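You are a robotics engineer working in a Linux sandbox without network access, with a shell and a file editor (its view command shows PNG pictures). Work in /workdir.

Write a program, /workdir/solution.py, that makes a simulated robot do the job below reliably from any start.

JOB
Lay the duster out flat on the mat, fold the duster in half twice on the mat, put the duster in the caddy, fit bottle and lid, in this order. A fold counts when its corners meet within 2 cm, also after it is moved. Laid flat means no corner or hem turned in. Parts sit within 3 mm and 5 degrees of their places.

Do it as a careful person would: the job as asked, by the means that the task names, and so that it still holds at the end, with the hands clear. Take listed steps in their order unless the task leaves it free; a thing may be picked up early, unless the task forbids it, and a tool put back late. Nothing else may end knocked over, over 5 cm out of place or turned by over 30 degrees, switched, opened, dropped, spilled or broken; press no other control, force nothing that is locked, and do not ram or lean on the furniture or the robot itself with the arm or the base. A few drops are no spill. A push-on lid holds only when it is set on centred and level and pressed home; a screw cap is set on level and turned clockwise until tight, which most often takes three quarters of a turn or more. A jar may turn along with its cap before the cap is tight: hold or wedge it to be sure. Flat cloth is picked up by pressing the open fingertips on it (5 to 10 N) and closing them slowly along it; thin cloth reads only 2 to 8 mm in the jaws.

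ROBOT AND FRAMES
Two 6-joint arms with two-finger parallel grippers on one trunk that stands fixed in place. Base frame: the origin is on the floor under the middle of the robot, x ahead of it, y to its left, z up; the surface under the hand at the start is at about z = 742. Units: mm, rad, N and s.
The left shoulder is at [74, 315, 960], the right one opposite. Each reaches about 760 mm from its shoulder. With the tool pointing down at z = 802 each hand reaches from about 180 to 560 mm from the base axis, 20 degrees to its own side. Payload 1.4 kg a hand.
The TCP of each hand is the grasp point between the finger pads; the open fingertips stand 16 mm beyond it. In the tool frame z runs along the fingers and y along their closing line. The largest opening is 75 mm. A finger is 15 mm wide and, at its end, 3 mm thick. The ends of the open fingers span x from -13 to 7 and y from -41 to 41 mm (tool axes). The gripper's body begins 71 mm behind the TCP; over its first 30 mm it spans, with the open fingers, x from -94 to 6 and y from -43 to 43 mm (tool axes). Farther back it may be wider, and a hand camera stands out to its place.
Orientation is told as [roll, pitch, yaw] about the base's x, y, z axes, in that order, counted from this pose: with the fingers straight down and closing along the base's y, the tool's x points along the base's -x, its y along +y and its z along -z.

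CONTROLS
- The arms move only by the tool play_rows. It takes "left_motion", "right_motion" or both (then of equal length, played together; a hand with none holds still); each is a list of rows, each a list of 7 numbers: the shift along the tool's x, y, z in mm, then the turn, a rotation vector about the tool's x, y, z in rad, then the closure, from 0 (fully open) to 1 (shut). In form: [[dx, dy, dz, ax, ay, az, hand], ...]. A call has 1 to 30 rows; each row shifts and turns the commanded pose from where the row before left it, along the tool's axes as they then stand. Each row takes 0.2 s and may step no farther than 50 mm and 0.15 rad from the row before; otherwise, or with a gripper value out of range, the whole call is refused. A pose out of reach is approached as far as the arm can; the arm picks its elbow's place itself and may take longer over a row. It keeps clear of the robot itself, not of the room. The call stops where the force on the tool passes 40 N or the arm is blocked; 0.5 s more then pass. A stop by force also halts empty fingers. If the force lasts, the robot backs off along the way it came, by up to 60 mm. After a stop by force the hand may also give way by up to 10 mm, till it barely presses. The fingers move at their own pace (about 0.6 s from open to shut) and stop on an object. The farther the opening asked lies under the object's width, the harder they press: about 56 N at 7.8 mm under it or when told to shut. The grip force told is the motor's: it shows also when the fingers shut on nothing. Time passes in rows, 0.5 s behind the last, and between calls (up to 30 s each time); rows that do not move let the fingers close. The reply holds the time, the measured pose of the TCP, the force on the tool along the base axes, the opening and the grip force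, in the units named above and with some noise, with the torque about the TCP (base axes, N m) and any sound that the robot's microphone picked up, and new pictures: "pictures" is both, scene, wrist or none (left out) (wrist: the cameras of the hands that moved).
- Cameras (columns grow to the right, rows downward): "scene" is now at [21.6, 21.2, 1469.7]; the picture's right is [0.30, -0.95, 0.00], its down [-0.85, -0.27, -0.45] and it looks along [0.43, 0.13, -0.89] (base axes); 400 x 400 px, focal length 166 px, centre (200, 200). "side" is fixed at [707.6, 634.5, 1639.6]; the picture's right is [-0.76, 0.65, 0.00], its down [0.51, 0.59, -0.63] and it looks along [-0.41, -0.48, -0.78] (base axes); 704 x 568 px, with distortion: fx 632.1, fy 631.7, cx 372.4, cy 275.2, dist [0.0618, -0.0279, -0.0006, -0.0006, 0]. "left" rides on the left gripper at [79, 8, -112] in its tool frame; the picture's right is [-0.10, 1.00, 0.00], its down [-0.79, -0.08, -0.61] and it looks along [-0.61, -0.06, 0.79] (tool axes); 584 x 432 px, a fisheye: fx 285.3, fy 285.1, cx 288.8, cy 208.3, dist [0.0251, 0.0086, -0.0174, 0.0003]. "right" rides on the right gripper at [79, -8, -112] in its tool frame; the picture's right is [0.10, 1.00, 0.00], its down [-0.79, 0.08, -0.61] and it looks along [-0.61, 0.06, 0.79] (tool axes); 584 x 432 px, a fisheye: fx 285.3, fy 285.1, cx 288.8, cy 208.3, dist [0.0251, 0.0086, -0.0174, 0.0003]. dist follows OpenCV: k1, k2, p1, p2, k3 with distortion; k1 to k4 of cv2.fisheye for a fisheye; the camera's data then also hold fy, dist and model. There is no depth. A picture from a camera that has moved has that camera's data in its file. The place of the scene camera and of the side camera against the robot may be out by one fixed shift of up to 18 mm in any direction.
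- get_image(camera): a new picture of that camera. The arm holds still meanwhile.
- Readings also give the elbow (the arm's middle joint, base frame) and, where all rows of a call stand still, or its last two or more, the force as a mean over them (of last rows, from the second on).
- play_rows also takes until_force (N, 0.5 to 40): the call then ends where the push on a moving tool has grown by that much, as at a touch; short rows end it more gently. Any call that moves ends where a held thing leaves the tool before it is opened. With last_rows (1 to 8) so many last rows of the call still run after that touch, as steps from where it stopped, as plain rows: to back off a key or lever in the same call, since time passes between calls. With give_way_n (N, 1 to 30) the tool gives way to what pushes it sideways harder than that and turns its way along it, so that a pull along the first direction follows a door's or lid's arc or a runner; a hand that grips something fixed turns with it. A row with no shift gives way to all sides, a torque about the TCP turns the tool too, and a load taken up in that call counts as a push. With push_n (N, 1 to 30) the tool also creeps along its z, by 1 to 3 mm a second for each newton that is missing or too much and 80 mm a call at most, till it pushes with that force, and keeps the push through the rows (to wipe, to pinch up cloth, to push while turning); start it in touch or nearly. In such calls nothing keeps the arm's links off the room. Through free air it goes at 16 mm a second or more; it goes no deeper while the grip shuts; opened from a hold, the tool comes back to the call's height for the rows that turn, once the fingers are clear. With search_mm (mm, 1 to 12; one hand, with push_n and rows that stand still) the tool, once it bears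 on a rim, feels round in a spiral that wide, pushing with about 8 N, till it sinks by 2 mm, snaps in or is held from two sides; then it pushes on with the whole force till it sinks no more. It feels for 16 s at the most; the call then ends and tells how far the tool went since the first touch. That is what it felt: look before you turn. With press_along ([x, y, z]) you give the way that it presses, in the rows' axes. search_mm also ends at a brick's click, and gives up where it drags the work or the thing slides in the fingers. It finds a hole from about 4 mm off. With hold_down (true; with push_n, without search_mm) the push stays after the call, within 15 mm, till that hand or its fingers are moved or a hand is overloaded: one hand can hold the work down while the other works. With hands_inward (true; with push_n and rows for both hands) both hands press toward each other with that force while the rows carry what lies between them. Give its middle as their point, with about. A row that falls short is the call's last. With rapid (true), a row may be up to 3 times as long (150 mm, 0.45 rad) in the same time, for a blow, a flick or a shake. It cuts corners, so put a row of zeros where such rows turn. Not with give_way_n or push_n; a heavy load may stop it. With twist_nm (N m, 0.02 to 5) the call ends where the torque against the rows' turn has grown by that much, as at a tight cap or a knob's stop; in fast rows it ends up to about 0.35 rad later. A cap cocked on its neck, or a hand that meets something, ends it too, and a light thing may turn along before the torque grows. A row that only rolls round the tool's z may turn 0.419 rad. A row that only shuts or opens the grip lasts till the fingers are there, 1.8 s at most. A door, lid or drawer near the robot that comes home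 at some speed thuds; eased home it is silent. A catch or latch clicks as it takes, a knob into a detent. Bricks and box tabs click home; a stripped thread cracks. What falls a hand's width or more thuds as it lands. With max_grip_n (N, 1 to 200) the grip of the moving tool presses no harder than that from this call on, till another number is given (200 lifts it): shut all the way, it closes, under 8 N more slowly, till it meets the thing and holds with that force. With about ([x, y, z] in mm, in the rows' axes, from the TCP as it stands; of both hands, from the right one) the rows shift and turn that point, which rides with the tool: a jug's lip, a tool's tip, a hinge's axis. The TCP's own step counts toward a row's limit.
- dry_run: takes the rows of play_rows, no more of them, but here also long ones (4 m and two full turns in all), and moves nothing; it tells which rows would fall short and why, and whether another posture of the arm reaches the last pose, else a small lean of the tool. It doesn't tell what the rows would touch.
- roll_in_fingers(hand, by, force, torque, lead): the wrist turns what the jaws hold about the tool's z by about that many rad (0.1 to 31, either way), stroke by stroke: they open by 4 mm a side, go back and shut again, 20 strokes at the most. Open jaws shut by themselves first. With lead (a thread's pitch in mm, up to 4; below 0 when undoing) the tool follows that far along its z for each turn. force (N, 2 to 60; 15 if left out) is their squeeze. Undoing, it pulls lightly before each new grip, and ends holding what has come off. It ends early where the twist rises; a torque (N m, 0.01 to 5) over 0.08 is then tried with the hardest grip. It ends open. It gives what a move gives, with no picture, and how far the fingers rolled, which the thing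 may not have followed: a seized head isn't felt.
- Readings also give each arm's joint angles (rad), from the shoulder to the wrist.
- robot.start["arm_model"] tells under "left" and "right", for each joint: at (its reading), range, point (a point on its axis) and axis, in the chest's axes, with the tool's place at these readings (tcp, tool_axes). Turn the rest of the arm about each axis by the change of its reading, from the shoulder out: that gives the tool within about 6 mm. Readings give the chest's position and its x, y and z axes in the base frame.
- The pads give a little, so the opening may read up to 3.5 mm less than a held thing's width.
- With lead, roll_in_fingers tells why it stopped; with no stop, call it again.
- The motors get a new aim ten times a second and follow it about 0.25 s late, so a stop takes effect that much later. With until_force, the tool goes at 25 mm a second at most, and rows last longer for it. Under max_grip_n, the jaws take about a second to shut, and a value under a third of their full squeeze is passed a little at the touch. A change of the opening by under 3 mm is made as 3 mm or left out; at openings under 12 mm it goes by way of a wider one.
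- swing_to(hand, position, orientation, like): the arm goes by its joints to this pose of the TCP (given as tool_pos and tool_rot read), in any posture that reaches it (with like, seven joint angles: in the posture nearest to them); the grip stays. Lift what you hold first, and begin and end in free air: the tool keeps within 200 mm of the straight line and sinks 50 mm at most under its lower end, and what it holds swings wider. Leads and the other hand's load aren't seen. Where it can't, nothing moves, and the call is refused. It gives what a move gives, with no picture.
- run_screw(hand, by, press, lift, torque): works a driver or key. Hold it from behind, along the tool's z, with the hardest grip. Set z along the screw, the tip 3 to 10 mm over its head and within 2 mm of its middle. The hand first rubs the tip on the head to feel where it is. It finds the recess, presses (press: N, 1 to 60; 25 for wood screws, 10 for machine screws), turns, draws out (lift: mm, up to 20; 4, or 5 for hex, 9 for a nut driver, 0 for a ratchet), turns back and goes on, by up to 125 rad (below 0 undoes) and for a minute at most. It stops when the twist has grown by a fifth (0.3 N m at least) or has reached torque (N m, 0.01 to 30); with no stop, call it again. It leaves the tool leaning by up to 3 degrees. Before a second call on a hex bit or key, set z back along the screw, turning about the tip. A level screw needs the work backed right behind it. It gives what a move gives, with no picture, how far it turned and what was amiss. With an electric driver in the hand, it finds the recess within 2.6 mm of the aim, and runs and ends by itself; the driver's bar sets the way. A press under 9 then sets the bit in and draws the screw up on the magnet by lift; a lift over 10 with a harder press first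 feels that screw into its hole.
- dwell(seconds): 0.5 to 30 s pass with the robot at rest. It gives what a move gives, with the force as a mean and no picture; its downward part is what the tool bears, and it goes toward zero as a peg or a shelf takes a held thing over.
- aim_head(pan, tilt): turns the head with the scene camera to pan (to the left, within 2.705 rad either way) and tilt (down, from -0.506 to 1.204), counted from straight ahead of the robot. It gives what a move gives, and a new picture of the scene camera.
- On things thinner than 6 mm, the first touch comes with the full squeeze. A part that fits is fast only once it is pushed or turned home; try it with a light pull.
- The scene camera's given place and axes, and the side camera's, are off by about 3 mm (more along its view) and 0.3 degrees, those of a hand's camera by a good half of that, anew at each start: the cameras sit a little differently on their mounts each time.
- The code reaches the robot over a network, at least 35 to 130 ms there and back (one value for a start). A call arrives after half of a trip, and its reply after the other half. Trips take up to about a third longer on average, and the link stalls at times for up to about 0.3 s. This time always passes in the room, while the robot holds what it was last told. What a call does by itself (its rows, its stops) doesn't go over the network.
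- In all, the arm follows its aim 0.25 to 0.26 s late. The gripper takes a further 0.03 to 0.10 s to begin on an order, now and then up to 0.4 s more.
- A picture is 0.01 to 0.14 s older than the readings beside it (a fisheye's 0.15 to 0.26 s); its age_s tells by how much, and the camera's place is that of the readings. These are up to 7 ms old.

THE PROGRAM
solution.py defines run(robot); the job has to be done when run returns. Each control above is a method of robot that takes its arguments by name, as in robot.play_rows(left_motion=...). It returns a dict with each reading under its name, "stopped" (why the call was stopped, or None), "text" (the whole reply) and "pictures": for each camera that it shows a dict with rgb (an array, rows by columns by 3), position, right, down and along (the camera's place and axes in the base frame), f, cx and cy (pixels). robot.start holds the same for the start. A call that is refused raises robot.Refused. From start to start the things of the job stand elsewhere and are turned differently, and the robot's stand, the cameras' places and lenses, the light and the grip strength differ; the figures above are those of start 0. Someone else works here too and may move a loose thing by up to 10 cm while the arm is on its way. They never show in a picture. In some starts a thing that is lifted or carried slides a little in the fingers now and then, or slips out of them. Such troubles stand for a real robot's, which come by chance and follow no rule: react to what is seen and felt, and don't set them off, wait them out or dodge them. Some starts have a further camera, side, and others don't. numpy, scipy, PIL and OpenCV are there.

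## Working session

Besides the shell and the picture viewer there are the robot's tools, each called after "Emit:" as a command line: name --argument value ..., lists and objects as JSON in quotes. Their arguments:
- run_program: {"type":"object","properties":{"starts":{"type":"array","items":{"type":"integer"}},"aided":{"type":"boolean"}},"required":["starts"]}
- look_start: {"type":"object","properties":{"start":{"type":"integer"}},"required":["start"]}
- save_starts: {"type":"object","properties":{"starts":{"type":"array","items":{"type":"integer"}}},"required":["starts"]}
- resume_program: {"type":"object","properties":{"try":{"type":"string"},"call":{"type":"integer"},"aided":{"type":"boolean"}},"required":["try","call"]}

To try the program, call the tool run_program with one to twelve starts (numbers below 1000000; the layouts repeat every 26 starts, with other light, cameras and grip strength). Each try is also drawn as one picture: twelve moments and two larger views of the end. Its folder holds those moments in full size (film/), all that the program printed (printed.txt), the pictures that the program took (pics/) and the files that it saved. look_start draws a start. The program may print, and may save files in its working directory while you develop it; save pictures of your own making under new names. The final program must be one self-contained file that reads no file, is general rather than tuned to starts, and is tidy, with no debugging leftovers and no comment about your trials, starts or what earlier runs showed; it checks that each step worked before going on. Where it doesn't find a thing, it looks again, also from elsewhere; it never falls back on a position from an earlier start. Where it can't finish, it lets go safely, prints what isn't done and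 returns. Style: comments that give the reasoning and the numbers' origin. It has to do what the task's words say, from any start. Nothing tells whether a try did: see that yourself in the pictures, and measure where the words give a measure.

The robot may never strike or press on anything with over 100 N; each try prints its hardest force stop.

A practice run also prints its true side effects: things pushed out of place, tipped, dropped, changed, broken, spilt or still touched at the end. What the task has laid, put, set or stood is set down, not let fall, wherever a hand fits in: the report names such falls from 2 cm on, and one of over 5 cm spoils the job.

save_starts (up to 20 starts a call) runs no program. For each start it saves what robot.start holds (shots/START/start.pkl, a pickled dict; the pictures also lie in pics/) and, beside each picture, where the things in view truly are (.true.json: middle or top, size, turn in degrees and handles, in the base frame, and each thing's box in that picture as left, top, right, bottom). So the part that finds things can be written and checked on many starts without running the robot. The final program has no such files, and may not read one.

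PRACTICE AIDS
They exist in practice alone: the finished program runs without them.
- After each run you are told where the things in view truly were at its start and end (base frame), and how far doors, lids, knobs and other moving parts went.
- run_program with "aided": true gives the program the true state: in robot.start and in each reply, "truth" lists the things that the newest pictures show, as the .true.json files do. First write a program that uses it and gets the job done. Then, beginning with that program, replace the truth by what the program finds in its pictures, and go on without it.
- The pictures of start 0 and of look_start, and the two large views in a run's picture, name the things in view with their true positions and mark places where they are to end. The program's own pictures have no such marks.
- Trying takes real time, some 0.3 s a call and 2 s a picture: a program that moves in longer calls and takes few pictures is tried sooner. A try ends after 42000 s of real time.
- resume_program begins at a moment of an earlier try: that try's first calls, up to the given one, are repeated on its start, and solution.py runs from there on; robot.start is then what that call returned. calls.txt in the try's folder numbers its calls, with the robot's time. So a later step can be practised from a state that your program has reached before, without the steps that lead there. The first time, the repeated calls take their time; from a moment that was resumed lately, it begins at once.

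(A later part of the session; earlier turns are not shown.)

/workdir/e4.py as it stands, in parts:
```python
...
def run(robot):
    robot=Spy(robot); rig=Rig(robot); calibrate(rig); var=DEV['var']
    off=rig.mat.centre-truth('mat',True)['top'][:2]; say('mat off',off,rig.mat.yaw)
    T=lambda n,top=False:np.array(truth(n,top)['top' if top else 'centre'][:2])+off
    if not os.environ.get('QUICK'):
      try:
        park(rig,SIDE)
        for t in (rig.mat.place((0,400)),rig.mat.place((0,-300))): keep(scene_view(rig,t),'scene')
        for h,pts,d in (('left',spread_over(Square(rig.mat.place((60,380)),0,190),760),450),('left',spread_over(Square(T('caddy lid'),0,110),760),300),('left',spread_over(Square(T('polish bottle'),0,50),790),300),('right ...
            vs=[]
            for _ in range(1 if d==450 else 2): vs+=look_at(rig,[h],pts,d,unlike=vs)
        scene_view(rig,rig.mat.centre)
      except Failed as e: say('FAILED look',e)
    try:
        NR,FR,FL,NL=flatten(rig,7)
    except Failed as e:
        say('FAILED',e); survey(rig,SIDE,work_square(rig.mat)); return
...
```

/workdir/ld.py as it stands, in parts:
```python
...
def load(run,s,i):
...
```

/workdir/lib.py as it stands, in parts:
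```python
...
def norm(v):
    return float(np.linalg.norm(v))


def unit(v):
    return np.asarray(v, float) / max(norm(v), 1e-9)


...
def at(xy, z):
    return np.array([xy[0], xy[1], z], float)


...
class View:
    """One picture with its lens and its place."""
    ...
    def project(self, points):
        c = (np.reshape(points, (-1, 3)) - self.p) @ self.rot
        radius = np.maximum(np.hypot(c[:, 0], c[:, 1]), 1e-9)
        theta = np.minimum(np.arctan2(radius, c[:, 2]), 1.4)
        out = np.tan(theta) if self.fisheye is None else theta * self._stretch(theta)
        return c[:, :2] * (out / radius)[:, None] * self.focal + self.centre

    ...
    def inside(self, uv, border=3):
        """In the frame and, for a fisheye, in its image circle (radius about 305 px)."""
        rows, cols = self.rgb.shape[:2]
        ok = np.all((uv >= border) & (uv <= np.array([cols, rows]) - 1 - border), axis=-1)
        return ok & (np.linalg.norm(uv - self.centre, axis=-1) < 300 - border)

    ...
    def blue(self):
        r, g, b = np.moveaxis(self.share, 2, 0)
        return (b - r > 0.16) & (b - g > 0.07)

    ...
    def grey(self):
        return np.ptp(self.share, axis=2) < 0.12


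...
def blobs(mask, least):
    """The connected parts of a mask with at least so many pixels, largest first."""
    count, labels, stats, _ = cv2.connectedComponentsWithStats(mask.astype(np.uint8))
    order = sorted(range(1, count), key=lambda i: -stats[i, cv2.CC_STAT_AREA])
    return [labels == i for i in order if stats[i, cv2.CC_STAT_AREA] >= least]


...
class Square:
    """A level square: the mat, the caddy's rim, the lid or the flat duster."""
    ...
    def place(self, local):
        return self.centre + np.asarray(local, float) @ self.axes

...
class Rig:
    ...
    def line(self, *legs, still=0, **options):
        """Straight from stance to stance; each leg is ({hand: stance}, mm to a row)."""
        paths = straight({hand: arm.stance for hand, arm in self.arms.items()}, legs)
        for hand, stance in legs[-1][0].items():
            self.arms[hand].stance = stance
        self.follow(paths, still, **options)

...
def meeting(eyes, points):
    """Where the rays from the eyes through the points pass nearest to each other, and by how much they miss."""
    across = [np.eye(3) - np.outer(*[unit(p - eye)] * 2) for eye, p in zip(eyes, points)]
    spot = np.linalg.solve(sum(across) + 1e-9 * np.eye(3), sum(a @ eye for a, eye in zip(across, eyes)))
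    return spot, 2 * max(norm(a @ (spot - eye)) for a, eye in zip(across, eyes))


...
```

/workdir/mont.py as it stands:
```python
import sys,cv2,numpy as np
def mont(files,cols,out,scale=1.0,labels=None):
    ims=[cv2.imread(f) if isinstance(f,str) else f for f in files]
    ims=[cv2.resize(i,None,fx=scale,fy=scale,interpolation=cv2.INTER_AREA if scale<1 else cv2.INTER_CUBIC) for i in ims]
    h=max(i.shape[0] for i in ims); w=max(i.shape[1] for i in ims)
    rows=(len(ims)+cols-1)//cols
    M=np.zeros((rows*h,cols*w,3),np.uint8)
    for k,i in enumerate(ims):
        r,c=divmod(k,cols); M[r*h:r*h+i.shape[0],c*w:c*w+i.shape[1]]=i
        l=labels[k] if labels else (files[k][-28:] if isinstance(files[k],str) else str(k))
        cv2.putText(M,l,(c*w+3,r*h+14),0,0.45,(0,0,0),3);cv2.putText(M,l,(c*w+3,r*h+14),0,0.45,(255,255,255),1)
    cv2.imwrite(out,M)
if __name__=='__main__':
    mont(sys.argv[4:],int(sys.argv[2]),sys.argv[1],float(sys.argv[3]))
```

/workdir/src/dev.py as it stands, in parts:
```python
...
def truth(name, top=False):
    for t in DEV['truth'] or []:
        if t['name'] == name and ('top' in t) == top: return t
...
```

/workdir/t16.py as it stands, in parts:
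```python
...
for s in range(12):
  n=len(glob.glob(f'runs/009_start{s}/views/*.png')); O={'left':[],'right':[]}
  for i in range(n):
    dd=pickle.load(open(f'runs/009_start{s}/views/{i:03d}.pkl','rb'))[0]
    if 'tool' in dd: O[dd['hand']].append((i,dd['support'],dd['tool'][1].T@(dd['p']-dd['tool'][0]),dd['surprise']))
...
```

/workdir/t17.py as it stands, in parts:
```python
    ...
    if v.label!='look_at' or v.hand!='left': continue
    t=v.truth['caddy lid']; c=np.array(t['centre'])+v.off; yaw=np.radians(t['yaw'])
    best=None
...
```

View /workdir/v/a.png

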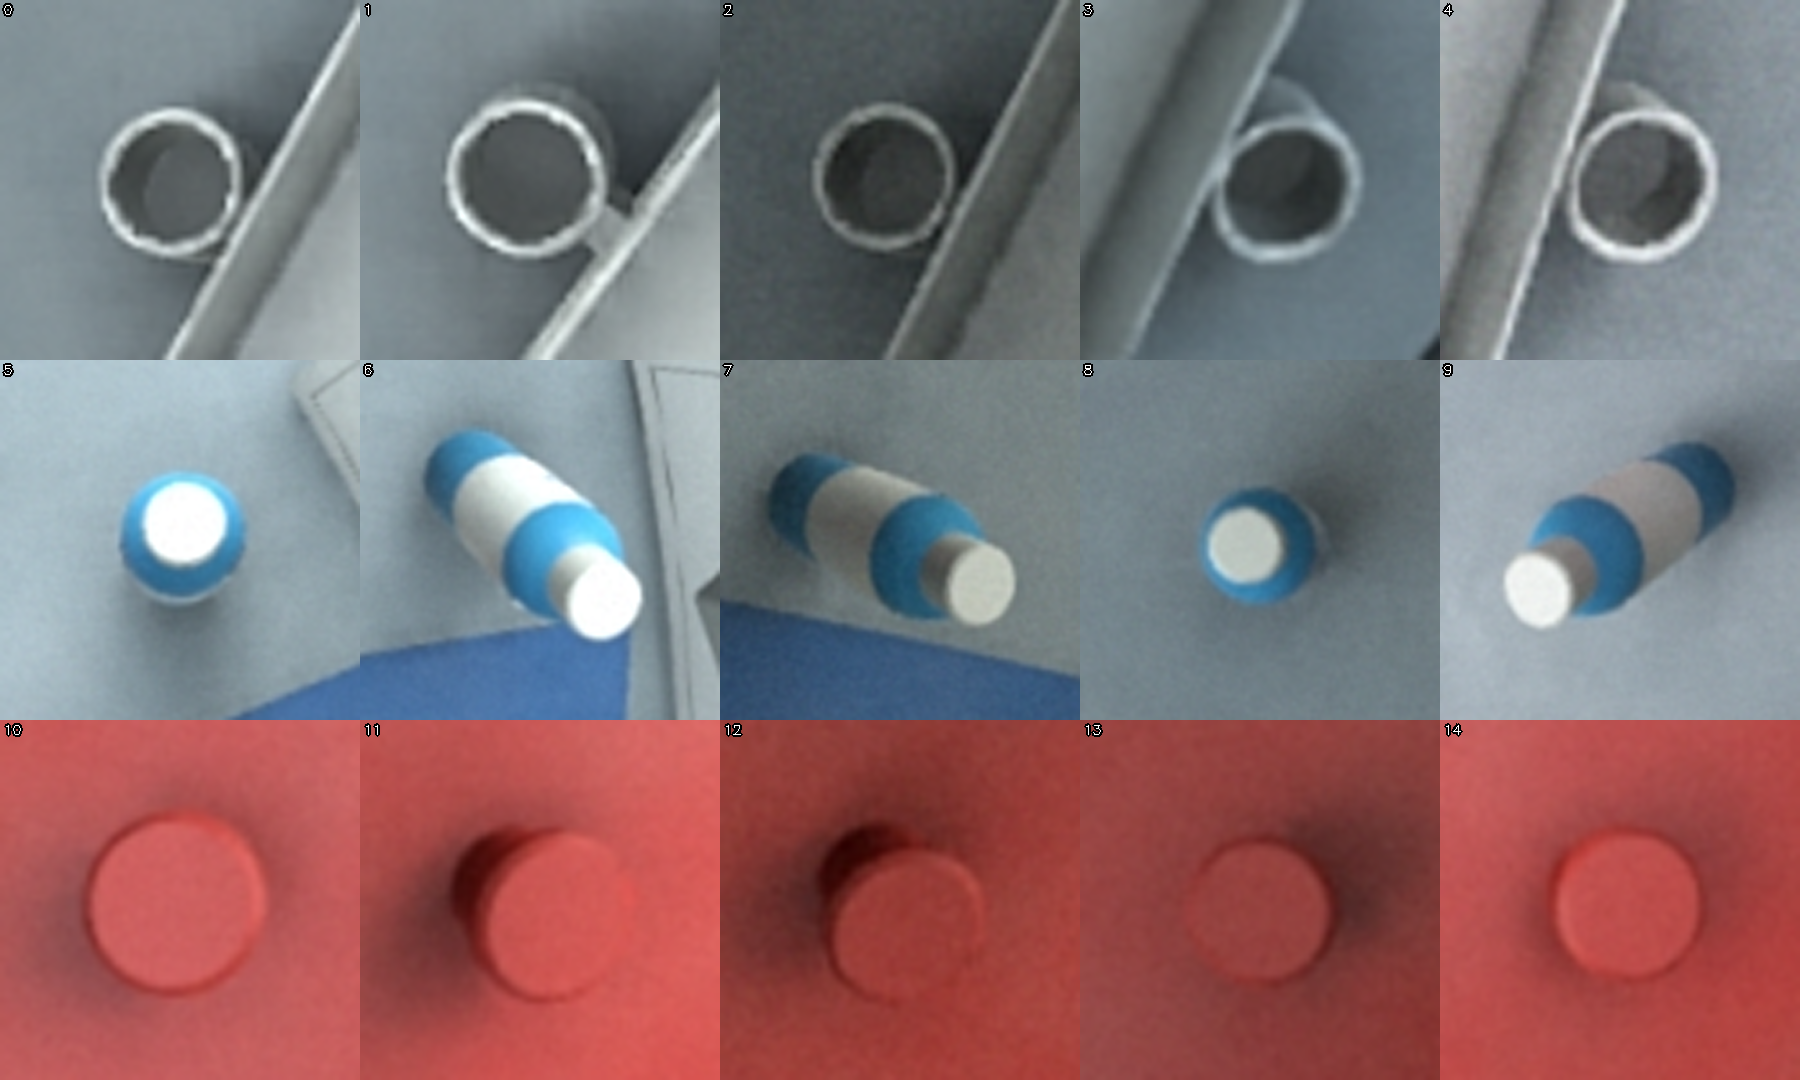

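```bash
cd /workdir; cat > t18.py <<'E'
from ld import *
from scipy.optimize import minimize
def ridge(v):
    g=np.log(v.rgb.astype(np.float32).sum(2)+30)
    return cv2.GaussianBlur(g,(0,0),.8)-cv2.GaussianBlur(g,(0,0),2.5)
a=np.linspace(0,2*np.pi,60,endpoint=False)
def ring(x): return np.c_[x[0]+x[3]*np.cos(a),x[1]+x[3]*np.sin(a),np.full(60,x[2])]
def rim(x):
    s=Square(x[:2],x[4],x[3]); t=np.linspace(-.9,.9,25)*x[3]; o=np.full(25,x[3])
    L=np.vstack([np.c_[t,o],np.c_[t,-o],np.c_[o,t],np.c_[-o,t]]); return np.c_[s.place(L),np.full(100,x[2])]
def samp(im,uv): return ndimage.map_coordinates(im,[uv[:,1],uv[:,0]],order=3,mode='nearest',prefilter=False)
for s in range(12):
    vs=[load('009',s,i) for i in range(9,15)]; vs=[v for v in vs if v.label=='look_at' and v.hand=='right'][:2]
    c=np.array(vs[0].truth['caddyT']['top'])+vs[0].off; R=[ridge(v) for v in vs]
    out=[]
    for v,r in zip(vs,R):
        best=min((minimize(lambda x:-samp(r,v.project(rim([x[0],x[1],795,x[2],x[3]/100]))).mean(),[c[0]+dx,c[1]+dy,96,0],method='Nelder-Mead',options=dict(initial_simplex=np.array([c[0]+dx,c[1]+dy,96,0])+np.vstack([np.zeros(4),np.eye(4)]))) for dx in(-2,2) for dy in (-2,2)),key=lambda f:f.fun)
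        cc=best.x[:2]
        w=min((minimize(lambda x:-samp(r,v.project(ring([cc[0]+x[0],cc[1]+x[1],780,x[2]]))).mean(),[dx,dy,19],method='Nelder-Mead',options=dict(initial_simplex=np.array([dx,dy,19])+np.vstack([np.zeros(3),np.eye(3)]))) for dx in(118,122,126) for dy in (-4,0,4)),key=lambda f:f.fun)
        P=np.r_[cc+w.x[:2],780]; out.append((v.p-at(cc,0),P-at(cc,0)))
        print(s,v.support,(cc-c[:2]).round(1),best.x[2:].round(2),round(-best.fun,2),'well',w.x.round(1),round(-w.fun,2),'eye',(v.p-c).round(0))
    print('   meet',*[np.round(x,1) for x in meeting([o[0] for o in out],[o[1] for o in out])])
E
python3 t18.py
```

```text
0 211 [1.1 0.9] [96.12  0.12] 0.18 well [124.1  -0.   18.5] 0.24 eye [ -1. -10. 426.]
0 165 [1.2 1.6] [ 9.638e+01 -8.000e-02] 0.18 well [125.4  -1.6  18.5] 0.27 eye [127. -87. 404.]
   meet [ 1.256e+02 -1.000e-01  7.748e+02] 0.6
1 214 [2.1 0.7] [96.19  0.4 ] 0.18 well [124.3   0.2  18.3] 0.23 eye [ -2. -13. 424.]
1 138 [1.6 3.7] [9.662e+01 1.000e-02] 0.2 well [121.9  -1.8  18.2] 0.19 eye [-112.  -65.  330.]
   meet [126.5  -0.  774. ] 1.0
2 212 [0.  0.8] [96.18 -0.29] 0.16 well [124.2  -0.5  18.3] 0.22 eye [  2. -15. 426.]
2 146 [1.4 3.6] [96.45 -0.55] 0.19 well [121.9  -2.5  17.9] 0.19 eye [-110.  -68.  328.]
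   meet [ 1.261e+02 -7.000e-01  7.744e+02] 1.0
3 138 [2.  3.9] [96.32 -0.24] 0.18 well [122.4  -1.7  18.3] 0.22 eye [-41. -74. 363.]
3 199 [2.2 1.3] [9.605e+01 1.000e-02] 0.17 well [122.6   1.7  18.2] 0.22 eye [-28.  97. 365.]
   meet [ 1.256e+02 -2.000e-01  7.735e+02] 0.1
4 182 [3.6 1.2] [96.35  0.47] 0.19 well [122.3  -0.7  18.4] 0.23 eye [-76. -63. 378.]
4 179 [1.9 0.7] [96.28  0.34] 0.16 well [124.5   2.4  18.3] 0.24 eye [ 43. 139. 406.]
   meet [1.257e+02 3.000e-01 7.744e+02] 0.2
5 187 [0.6 0.5] [96.39 -0.1 ] 0.17 well [123.4   1.2  18.3] 0.23 eye [ -8.  69. 378.]
5 152 [-0.3  2. ] [97.14 -0.38] 0.18 well [122.3  -2.2  18.3] 0.23 eye [-59. -70. 342.]
   meet [ 1.266e+02 -4.000e-01  7.723e+02] 0.5
6 143 [2.1 1.9] [ 9.66e+01 -3.00e-02] 0.17 well [122.   -1.5  18.1] 0.17 eye [-118.  -57.  327.]
6 143 [0.1 0.7] [96.36 -0.15] 0.17 well [124.1  -2.2  18.3] 0.22 eye [   2. -136.  396.]
   meet [ 1.256e+02 -6.000e-01  7.757e+02] 0.1
7 203 [0.5 0.6] [ 9.628e+01 -3.000e-02] 0.15 well [124.3  -0.3  18.4] 0.21 eye [  1. -18. 429.]
7 187 [0.9 0.9] [ 9.652e+01 -6.000e-02] 0.15 well [125.7  -1.3  18.5] 0.23 eye [135. -83. 404.]
   meet [ 1.257e+02 -2.000e-01  7.756e+02] 0.2
8 164 [0.1 1.2] [96.12 -0.37] 0.17 well [124.8   0.8  18.4] 0.23 eye [ 69.  78. 403.]
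8 160 [-0.   0.9] [96.25 -0.23] 0.17 well [ 1.223e+02 -1.000e-01  1.860e+01] 0.19 eye [-86.  40. 410.]
   meet [ 1.258e+02 -6.000e-01  7.737e+02] 0.3
9 201 [0.2 1. ] [ 9.62e+01 -3.00e-02] 0.18 well [124.2  -0.3  18.4] 0.23 eye [ -0. -14. 428.]
9 207 [0.8 3.3] [96.57 -0.16] 0.2 well [122.2  -2.   18.4] 0.23 eye [-107.  -97.  385.]
   meet [ 1.262e+02 -2.000e-01  7.738e+02] 0.1
10 199 [-0.4  0.6] [96.31 -0.22] 0.14 well [124.5  -0.4  18.3] 0.18 eye [ -0. -14. 428.]
10 155 [1.7 3. ] [96.58 -0.37] 0.15 well [122.2  -2.2  17.9] 0.15 eye [-110.  -64.  328.]
   meet [ 1.264e+02 -6.000e-01  7.746e+02] 0.8
11 206 [-0.1  0.7] [ 9.625e+01 -8.000e-02] 0.15 well [124.4  -0.3  18.4] 0.2 eye [ -2. -14. 426.]
11 136 [0.9 2.8] [96.52 -0.16] 0.18 well [122.1  -2.2  18.2] 0.17 eye [-109.  -72.  327.]
   meet [ 1.264e+02 -4.000e-01  7.745e+02] 0.8
```

```bash
cd /workdir; python3 - <<'E'
from ld import *
# unwrapped side views: plane through the axis, facing the camera
def side(v,c,z0,z1,half,k=6):
    d=unit((c-v.p)[:2]); e=np.array([-d[1],d[0]])
    U,Z=np.meshgrid(np.arange(-half,half,1/k),np.arange(z1,z0,-1/k))
    P=np.c_[c[0]+e[0]*U.ravel(),c[1]+e[1]*U.ravel(),Z.ravel()]
    uv=v.project(P).reshape(*U.shape,2).astype(np.float32)
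    im=cv2.remap(v.rgb[:,:,::-1].copy(),uv[...,0],uv[...,1],cv2.INTER_CUBIC)
    for z in range(int(z0)//10*10,int(z1),10):
        y=int((z1-z)*k); cv2.line(im,(0,y),(14,y),(0,0,0),1); cv2.putText(im,str(z),(16,y+4),0,.35,(0,0,0),1)
    for u in range(-20,21,5): cv2.line(im,(int((u+half)*k),im.shape[0]-10-(u==0)*8),(int((u+half)*k),im.shape[0]),(0,0,0),1)
    el=np.degrees(np.arctan2(v.p[2]-c[2],norm((c-v.p)[:2]))); cv2.putText(im,'el %d'%el,(60,12),0,.4,(0,0,255),1)
    return im
import glob
cands=[]
for s in range(12):
  n=len(glob.glob(f'runs/009_start{s}/views/*.png'))
  for i in range(0,min(n,60)):
    dd,label,tr,calls,mat=pickle.load(open(f'runs/009_start{s}/views/{i:03d}.pkl','rb'))
    if 'covered' not in dd or dd['support']<60: continue
    v=object.__new__(View); v.__dict__.update(dd); v.rgb=np.zeros((432,584,3))
    T={t['name']+('T' if 'top' in t else ''):t for t in tr}; off=at(np.array(mat['centre'])-T['matT']['top'][:2],0)
    cov=np.unpackbits(dd['covered']).reshape(432,584)
    for name,dz in (('polish bottle',0),('caddy lid',5),('caddy',0)):
        c=np.array(T[name]['centre'])+off+(0,0,dz)+((98,0,0) if name=='caddy' else 0); uv=v.project([c-(0,0,25),c+(0,0,35)])
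        if v.inside(uv,25).all() and not cov[uv[:,1].astype(int),uv[:,0].astype(int)].any():
            el=np.arctan2(v.p[2]-c[2],norm((c-v.p)[:2])); cands.append((name,norm(c-v.p)/np.cos(el)**2,s,i,c))
ims=[]
for name,z0,z1 in (('polish bottle',725,860),('caddy lid',700,835),('caddy',700,835)):
    for _,_,s,i,c in sorted([c for c in cands if c[0]==name],key=lambda c:c[1])[:3]:
        ims.append(side(load('009',s,i),c,z0,z1,30 if name!='caddy' else 36,4))
mont(ims,9,'v/a.png')
E
```

```text
(no output)
```

View /workdir/v/a.png

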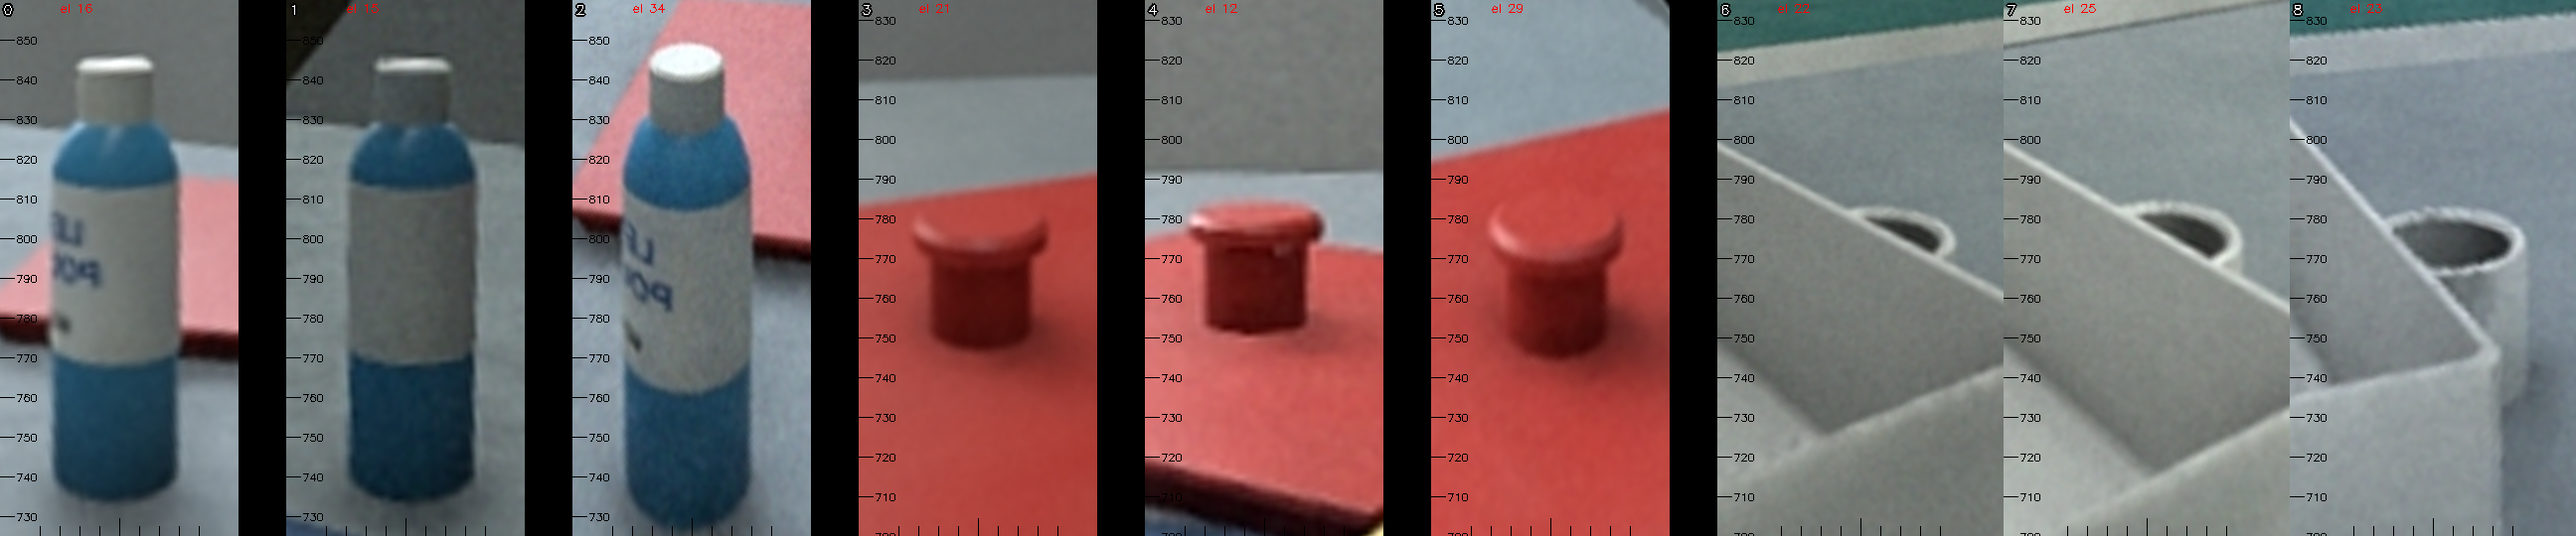

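```bash
cd /workdir
cat rv.py; python3 rv.py 009 0,2,3,7 8
```

```text
import sys,re
from ld import *
# rv.py run starts : top-down of the last survey before each ROUND line (+ final)
run=sys.argv[1]; ims=[];labs=[]; cols=int(sys.argv[3]) if len(sys.argv)>3 else 8
for s in sys.argv[2].split(','):
    last=None; row=[]; note=''
    for l in open(f'runs/{run}_start{s}/dev.txt'):
        m=re.search(r'view (\d+) look_at',l)
        if m: last=int(m[1])
        m=re.search(r'(grips|second) (left|right) .* own (\d) (\S+)',l)
        if m and row: row[-1][1]+=' %s%s%s'%(m[2][0].upper() if m[1]=='grips' else m[2][0],m[3],'' if float(m[4])<8 else '~')
        m=re.search(r'held .* \[(\S+), (\S+)\]',l)
        if m and row: row[-1][1]+=':'+''.join('+' if .9<float(w)<20 else '-' for w in (m[1],m[2]))
        if 'ROUND' in l: row.append([last,f's{s}'])
    row.append([last,'end'])
    for i,lab in (row+[[None,'']]*cols)[:cols]:
        if i is None: ims.append(np.zeros((10,10,3),np.uint8)); labs.append(''); continue
        v=load(run,s,i); im,px=shown(v,240,2.0,v.mat.centre)
        for k,p in enumerate(v.C): cv2.putText(im,str(k),px(v.on_plane(v.project(p),744)[0]+(5,-8,0)),0,.45,(0,0,200),1)
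        ims.append(im); labs.append(lab)
mont(ims,cols,'v/a.png',1.0,labs)
```

View /workdir/v/a.png

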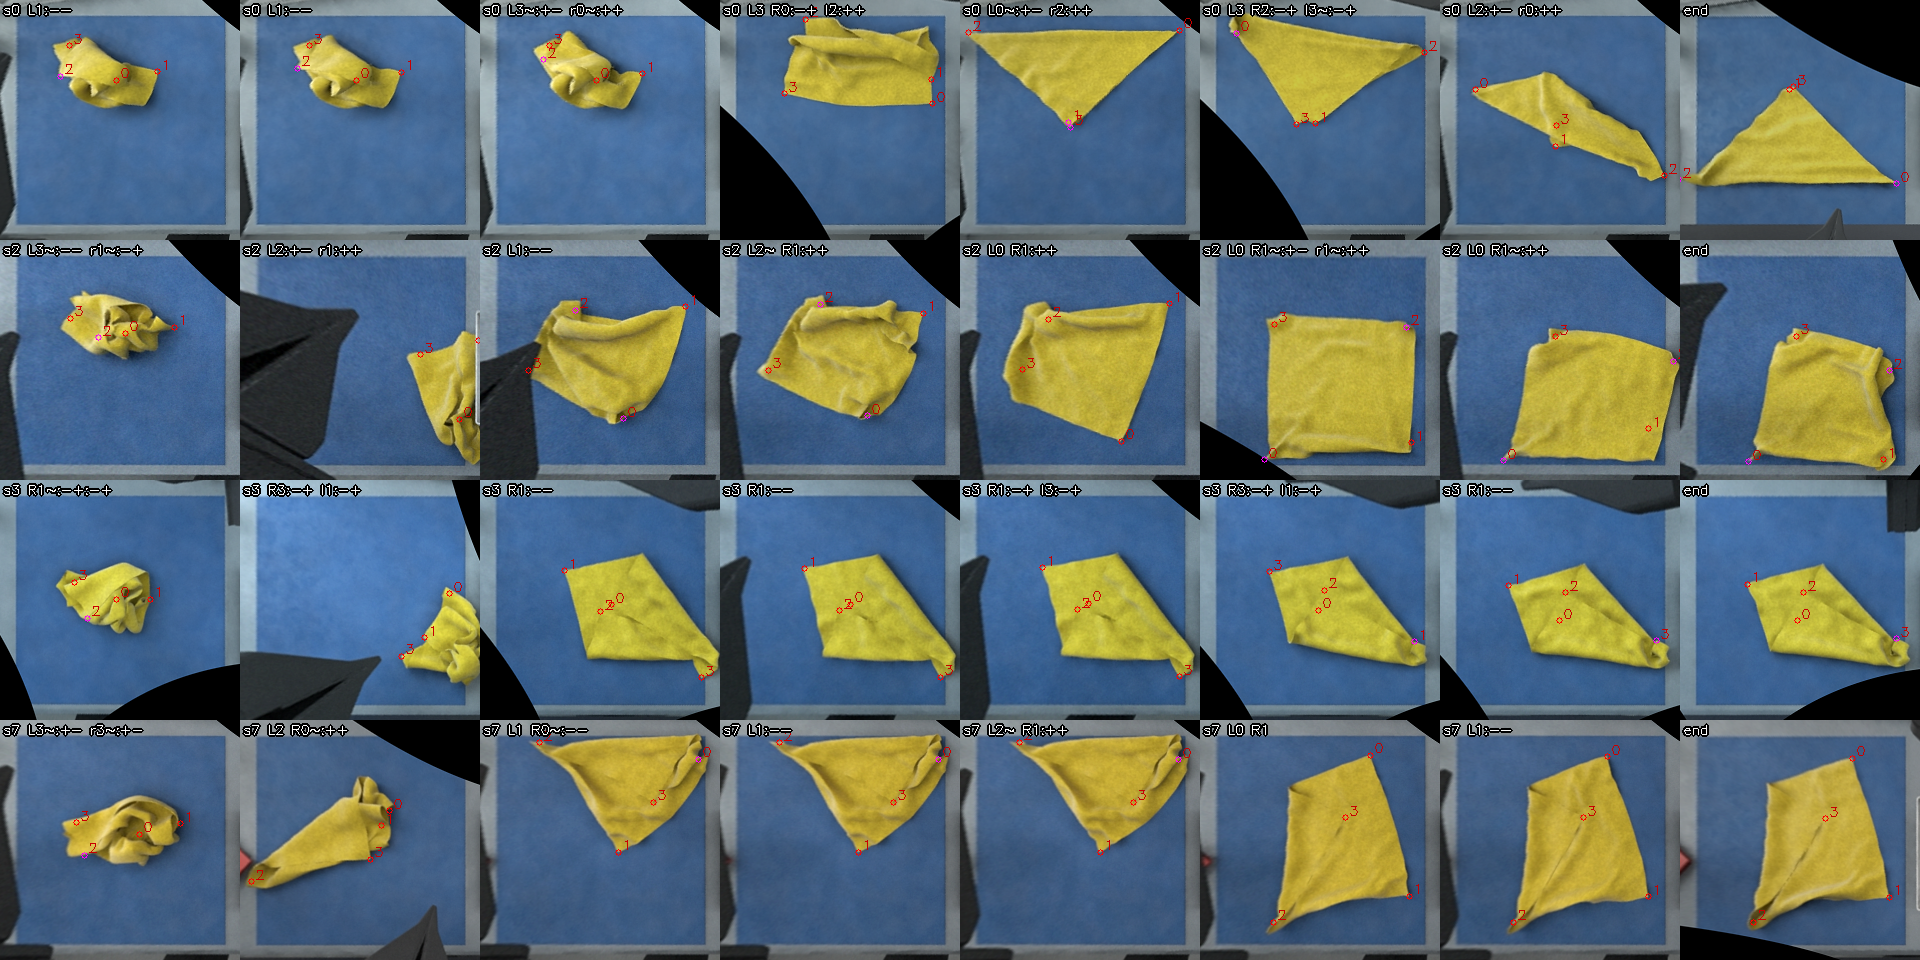

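```bash
cd /workdir; python3 - <<'E'
import glob,pickle,numpy as np
for d in sorted(glob.glob('runs/00[89]_start*')):
    last={}
    for f in sorted(glob.glob(d+'/views/*.pkl')):
        dd,label,tr,calls,mat=pickle.load(open(f,'rb'))
        for t in tr or []:
            if 'centre' in t and t['name']!='duster':
                c=np.array(t['centre'])
                if t['name'] in last and np.linalg.norm(c-last[t['name']])>2: print(d,f[-7:],label,t['name'],last[t['name']],c,t['yaw'])
                last[t['name']]=c
            if t['name']=='duster':
                c=np.array(t['own_corners'])
                if 'du' in last:
                    dl=c-last['du']
                    if np.linalg.norm(dl,axis=1).min()>8 and abs(t['lies_open']-last['lo'])<.011 and np.abs(dl[:,2]).max()<4: print(d,f[-7:],label,'duster moved',dl.tolist())
                last['du']=c; last['lo']=t['lies_open']
E
python3 - <<'E'
import json,glob,numpy as np
for s in range(26):
    T={}
    for f in glob.glob(f'/workdir/shots/{s}/pics/*.true.json'):
        j=json.load(open(f)); j=j if isinstance(j,list) else [v for v in j.values() if isinstance(v,list)][0]
        for t in j: T[t['name']+('T' if 'top' in t else '')]=t
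    m=np.array(T['matT']['top'][:2]); print(s,m,'lid',np.array(T['caddy lid']['centre'][:2])-m,T['caddy lid']['yaw'],'bottle',np.array(T['polish bottle']['centre'][:2])-m,'dust',np.array(T['duster']['centre'][:2])-m, 'side' if glob.glob(f'/workdir/shots/{s}/pics/*side.png') else '')
E
```

```text
runs/008_start10 020.pkl side duster moved [[-8.0, -4.0, -2.0], [3.0, -9.0, -3.0], [-9.0, 19.0, 2.0], [-1.0, 10.0, 1.0]]
runs/009_start5 035.pkl look_at caddy lid [307. 418. 761.] [291. 428. 761.] 176.0
runs/009_start5 044.pkl look_at caddy lid [291. 428. 761.] [-335.   80.   20.] 163.0
0 [380. 100.] lid [-98. 357.] -96.0 bottle [154. 266.] dust [87. 21.] side
1 [480. 100.] lid [-60. 431.] -156.0 bottle [ 74. 247.] dust [45. 11.] side
2 [480. 100.] lid [-83. 416.] -178.0 bottle [ 73. 357.] dust [62. -9.] side
3 [380. -50.] lid [-55. 374.] -91.0 bottle [180. 293.] dust [ 6. 19.] side
4 [430.   0.] lid [-71. 375.] -109.0 bottle [116. 307.] dust [100. -29.] side
5 [380. 150.] lid [-73. 268.] 178.0 bottle [-90. 452.] dust [ 25. -54.] side
6 [480.  50.] lid [ 37. 449.] 166.0 bottle [ 27. 271.] dust [-13. -18.] side
7 [380. 100.] lid [-44. 350.] 46.0 bottle [203. 299.] dust [ 19. -23.] side
8 [430.  50.] lid [ -7. 381.] 166.0 bottle [276. 252.] dust [78. 66.] side
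9 [530. 150.] lid [-85. 317.] -143.0 bottle [178. 273.] dust [68. 19.] side
10 [480. 100.] lid [-62. 480.] -96.0 bottle [ 84. 394.] dust [-33.   4.] side
11 [530. 100.] lid [-38. 343.] -14.0 bottle [224. 293.] dust [50.  9.] side
12 [480. 150.] lid [-59. 408.] -118.0 bottle [256. 267.] dust [-6. -9.] side
13 [480.   0.] lid [-73. 299.] -157.0 bottle [132. 278.] dust [  8. -54.] side
14 [430.   0.] lid [-42. 395.] -14.0 bottle [116. 336.] dust [41. 20.] side
15 [480. 100.] lid [-19. 391.] 84.0 bottle [ -8. 234.] dust [-23. -10.] side
16 [480.   0.] lid [ -7. 371.] 98.0 bottle [155. 290.] dust [-7.  5.] side
17 [480. 100.] lid [-42. 406.] -176.0 bottle [144. 283.] dust [-46. -16.] side
18 [480.   0.] lid [  7. 455.] -69.0 bottle [ 56. 274.] dust [ 55. -40.] side
19 [380. -50.] lid [ 32. 425.] 144.0 bottle [  5. 241.] dust [ 12. -25.] side
20 [430. 100.] lid [-96. 309.] 177.0 bottle [ 75. 357.] dust [ 49. -42.] side
21 [430. 150.] lid [-47. 312.] -89.0 bottle [181. 412.] dust [ 44. -26.] side
22 [430. -50.] lid [-56. 314.] -84.0 bottle [275. 291.] dust [23. -2.] side
23 [480.  50.] lid [-81. 404.] -177.0 bottle [110. 320.] dust [-28.   6.] side
24 [480.  50.] lid [  2. 424.] 161.0 bottle [ 13. 259.] dust [-33.   6.] side
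25 [380.   0.] lid [-25. 411.] -108.0 bottle [183. 372.] dust [-26.  34.] side
```

```bash
cd /workdir; python3 - <<'E'
import pickle,cv2
from mont import mont
ims=[];L=[]
for s in (8,9,11,12,22,15):
    st=pickle.load(open(f'shots/{s}/start.pkl','rb')); ims.append(st['pictures']['side']['rgb'][:,:,::-1].copy()); L.append(str(s))
mont(ims,3,'v/a.png',.75,L)
E
```

```text
(no output)
```

View /workdir/v/a.png

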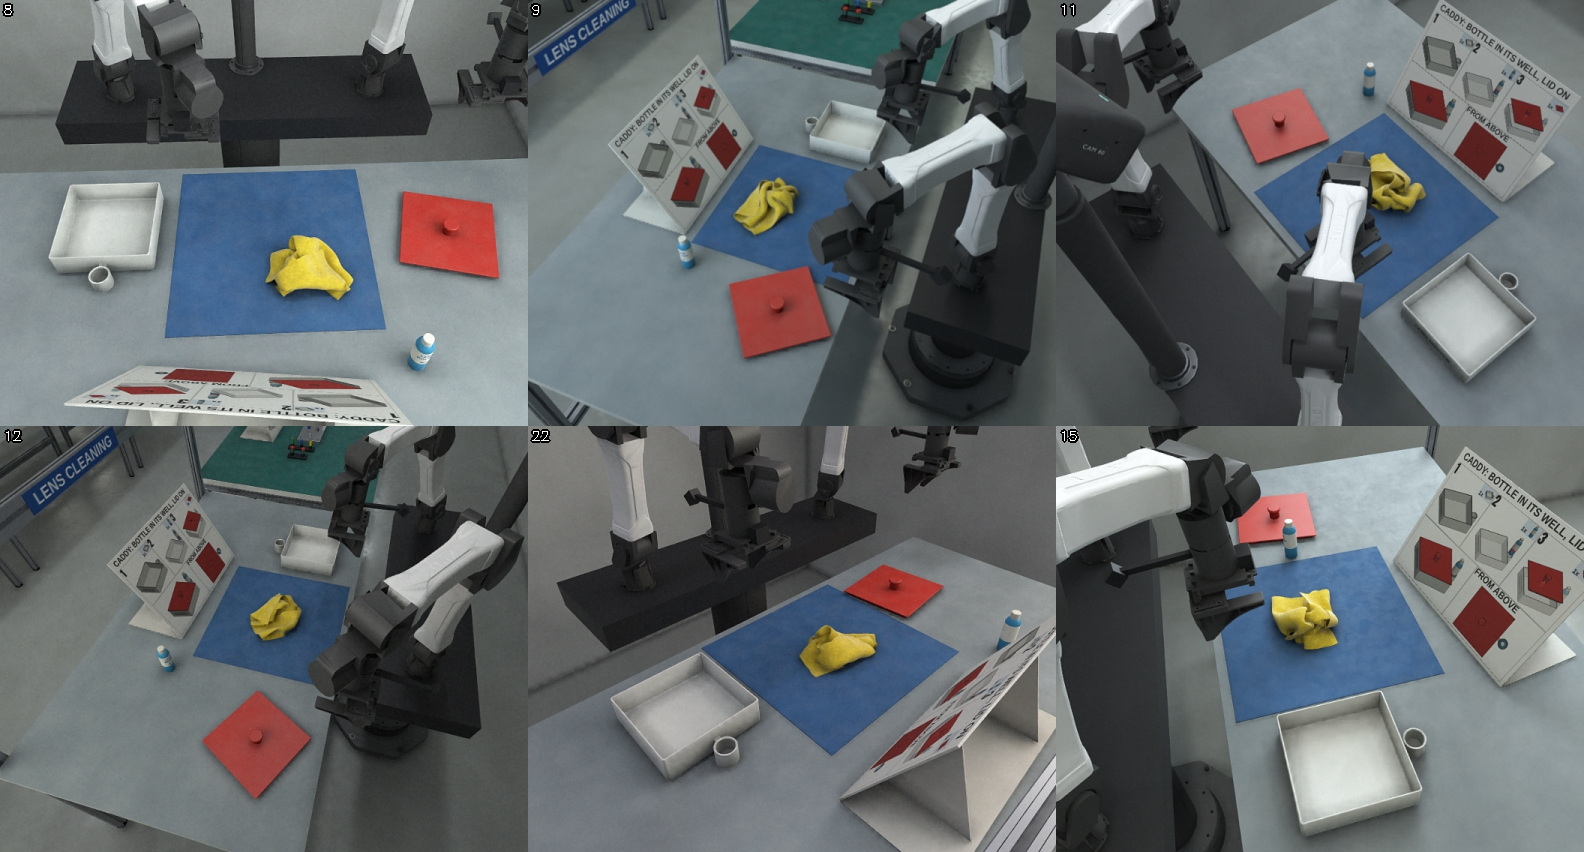

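```bash
cd /workdir; cat > t19.py <<'E'
from ld import *
import json
for s in range(26):
    st=pickle.load(open(f'shots/{s}/start.pkl','rb')); out=[]
    for cam in ('left','right'):
        v=View(st['pictures'][cam]); j=json.load(open(f'shots/{s}/pics/000_{cam}.true.json')); j=j if isinstance(j,list) else [x for x in j.values() if isinstance(x,list)][0]
        r,g,b=np.moveaxis(v.share,2,0); ratio=(g-r)/np.maximum(b-r,.01); sat=b-r
        m=blobs(v.blue(),3000); txt=cam[0]
        if m:
            m=ndimage.binary_erosion(m[0],iterations=2); txt+=' mat %s sat %.2f'%(np.percentile(ratio[m],[1,50,99]).round(2),np.median(sat[m]))
        gm=v.grey()&(v.smooth.sum(2)>200); txt+=' grey %s'%(np.median(v.share[gm],0).round(2))
        for t in j:
            if t['name']=='polish bottle':
                l,t_,r_,b_=t['box']; w=np.zeros_like(sat,bool); w[max(t_-8,0):max(b_+8,0),max(l-8,0):max(r_+8,0)]=1; w&=(sat>.2)&(ratio>.52)
                if w.sum()>20: txt+=' bottle %s %.2f'%(np.percentile(ratio[w],[10,50,90]).round(2),np.median(sat[w]))
        out.append(txt)
    print(s,' | '.join(out))
E
python3 t19.py
```

```text
0 l mat [0.44 0.46 0.48] sat 0.25 grey [0.29 0.33 0.33] bottle [0.59 0.62 0.65] 0.28 | r mat [0.44 0.46 0.48] sat 0.23 grey [0.3  0.33 0.33] bottle [0.6  0.62 0.63] 0.28Traceback (most recent call last):
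  File "/workdir/t19.py", line 14, in <module>
    l,t_,r_,b_=t['box']; w=np.zeros_like(sat,bool); w[max(t_-8,0):max(b_+8,0),max(l-8,0):max(r_+8,0)]=1; w&=(sat>.2)&(ratio>.52)
               ~^^^^^^^
KeyError: 'box'
```

```bash
cd /workdir; sed -i "s/if t\['name'\]=='polish bottle':/if t['name']=='polish bottle' and 'box' in t:/" t19.py; python3 t19.py | cut -c1-190
```

```text
0 l mat [0.44 0.46 0.48] sat 0.25 grey [0.29 0.33 0.33] bottle [0.59 0.62 0.65] 0.28 | r mat [0.44 0.46 0.48] sat 0.23 grey [0.3  0.33 0.33] bottle [0.6  0.62 0.63] 0.28
1 l mat [0.44 0.47 0.5 ] sat 0.24 grey [0.3  0.32 0.31] | r mat [0.43 0.47 0.5 ] sat 0.23 grey [0.29 0.32 0.32] bottle [0.61 0.64 0.67] 0.28
2 l mat [0.43 0.45 0.47] sat 0.25 grey [0.29 0.32 0.32] bottle [0.59 0.6  0.62] 0.26 | r mat [0.4  0.43 0.45] sat 0.24 grey [0.29 0.32 0.33] bottle [0.58 0.59 0.61] 0.28
3 l mat [0.44 0.46 0.48] sat 0.24 grey [0.3  0.33 0.32] | r mat [0.43 0.44 0.46] sat 0.26 grey [0.28 0.32 0.34] bottle [0.6  0.61 0.63] 0.29
4 l mat [0.43 0.46 0.48] sat 0.23 grey [0.31 0.32 0.32] | r mat [0.44 0.46 0.48] sat 0.22 grey [0.3  0.32 0.32] bottle [0.62 0.63 0.65] 0.26
5 l mat [0.41 0.43 0.45] sat 0.24 grey [0.3  0.32 0.33] bottle [0.57 0.6  0.62] 0.26 | r mat [0.4  0.44 0.47] sat 0.23 grey [0.3  0.32 0.33]
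6 l mat [0.41 0.44 0.47] sat 0.24 grey [0.3  0.32 0.32] | r mat [0.43 0.45 0.47] sat 0.23 grey [0.3  0.32 0.32] bottle [0.62 0.63 0.64] 0.27
7 l mat [0.4  0.42 0.44] sat 0.24 grey [0.3  0.31 0.32] bottle [0.59 0.6  0.62] 0.27 | r mat [0.4  0.43 0.45] sat 0.22 grey [0.31 0.32 0.32] bottle [0.6  0.61 0.63] 0.26
8 l mat [0.43 0.45 0.47] sat 0.23 grey [0.31 0.32 0.32] bottle [0.61 0.63 0.66] 0.27 | r mat [0.44 0.46 0.48] sat 0.22 grey [0.31 0.32 0.32] bottle [0.63 0.64 0.65] 0.25
9 l mat [0.42 0.44 0.46] sat 0.20 grey [0.32 0.32 0.3 ] bottle [0.63 0.64 0.65] 0.23 | r mat [0.42 0.45 0.47] sat 0.22 grey [0.3  0.32 0.32] bottle [0.63 0.64 0.66] 0.25
10 l mat [0.38 0.4  0.43] sat 0.25 grey [0.3  0.31 0.33] bottle [0.53 0.55 0.59] 0.26 | r mat [0.39 0.42 0.45] sat 0.22 grey [0.3  0.32 0.32] bottle [0.57 0.58 0.6 ] 0.26
11 l mat [0.43 0.45 0.46] sat 0.23 grey [0.31 0.32 0.31] bottle [0.63 0.64 0.65] 0.26 | r mat [0.44 0.47 0.49] sat 0.21 grey [0.3  0.32 0.31] bottle [0.64 0.64 0.66] 0.24
12 l mat [0.43 0.46 0.49] sat 0.25 grey [0.29 0.32 0.32] bottle [0.61 0.64 0.66] 0.27 | r mat [0.44 0.46 0.48] sat 0.23 grey [0.3  0.32 0.33] bottle [0.62 0.63 0.65] 0.26
13 l mat [0.41 0.44 0.47] sat 0.23 grey [0.3  0.32 0.32] bottle [0.61 0.62 0.65] 0.27 | r mat [0.44 0.47 0.49] sat 0.21 grey [0.31 0.32 0.31] bottle [0.63 0.64 0.66] 0.26
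14 l mat [0.42 0.44 0.46] sat 0.23 grey [0.3  0.32 0.32] | r mat [0.43 0.46 0.48] sat 0.23 grey [0.3  0.33 0.33] bottle [0.6  0.63 0.65] 0.27
15 l mat [0.45 0.47 0.49] sat 0.21 grey [0.32 0.32 0.3 ] | r mat [0.44 0.46 0.49] sat 0.22 grey [0.3  0.32 0.32] bottle [0.62 0.64 0.66] 0.26
16 l mat [0.43 0.45 0.48] sat 0.24 grey [0.3  0.32 0.32] bottle [0.59 0.61 0.63] 0.26 | r mat [0.38 0.4  0.42] sat 0.25 grey [0.29 0.32 0.34] bottle [0.54 0.57 0.58] 0.27
17 l mat [0.43 0.45 0.47] sat 0.24 grey [0.3  0.32 0.32] bottle [0.62 0.64 0.66] 0.26 | r mat [0.43 0.45 0.47] sat 0.24 grey [0.29 0.32 0.33] bottle [0.58 0.59 0.6 ] 0.28
18 l mat [0.41 0.43 0.45] sat 0.24 grey [0.3  0.32 0.32] | r mat [0.4  0.42 0.45] sat 0.23 grey [0.3  0.32 0.32] bottle [0.57 0.6  0.62] 0.27
19 l mat [0.41 0.43 0.45] sat 0.23 grey [0.31 0.32 0.32] bottle [0.59 0.63 0.64] 0.27 | r mat [0.41 0.43 0.46] sat 0.23 grey [0.3  0.32 0.32] bottle [0.59 0.61 0.62] 0.29
20 l mat [0.44 0.46 0.49] sat 0.24 grey [0.3  0.32 0.32] bottle [0.59 0.62 0.67] 0.25 | r mat [0.44 0.46 0.49] sat 0.21 grey [0.31 0.32 0.32] bottle [0.6  0.61 0.63] 0.25
21 l mat [0.43 0.45 0.46] sat 0.24 grey [0.3  0.32 0.32] bottle [0.62 0.63 0.64] 0.27 | r mat [0.43 0.45 0.47] sat 0.22 grey [0.31 0.32 0.32] bottle [0.63 0.64 0.66] 0.25
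22 l mat [0.4  0.43 0.45] sat 0.23 grey [0.3  0.31 0.31] | r mat [0.37 0.39 0.42] sat 0.23 grey [0.31 0.31 0.33] bottle [0.53 0.56 0.58] 0.25
23 l mat [0.43 0.46 0.48] sat 0.22 grey [0.31 0.32 0.32] bottle [0.62 0.63 0.65] 0.24 | r mat [0.42 0.45 0.47] sat 0.22 grey [0.31 0.32 0.32] bottle [0.6  0.62 0.64] 0.26
24 l mat [0.44 0.46 0.48] sat 0.23 grey [0.31 0.32 0.32] | r mat [0.42 0.45 0.49] sat 0.22 grey [0.3  0.32 0.32] bottle [0.61 0.63 0.65] 0.26
25 l mat [0.42 0.44 0.45] sat 0.24 grey [0.3  0.32 0.32] bottle [0.6  0.62 0.63] 0.27 | r mat [0.43 0.45 0.49] sat 0.23 grey [0.3  0.32 0.32] bottle [0.64 0.66 0.69] 0.26
```

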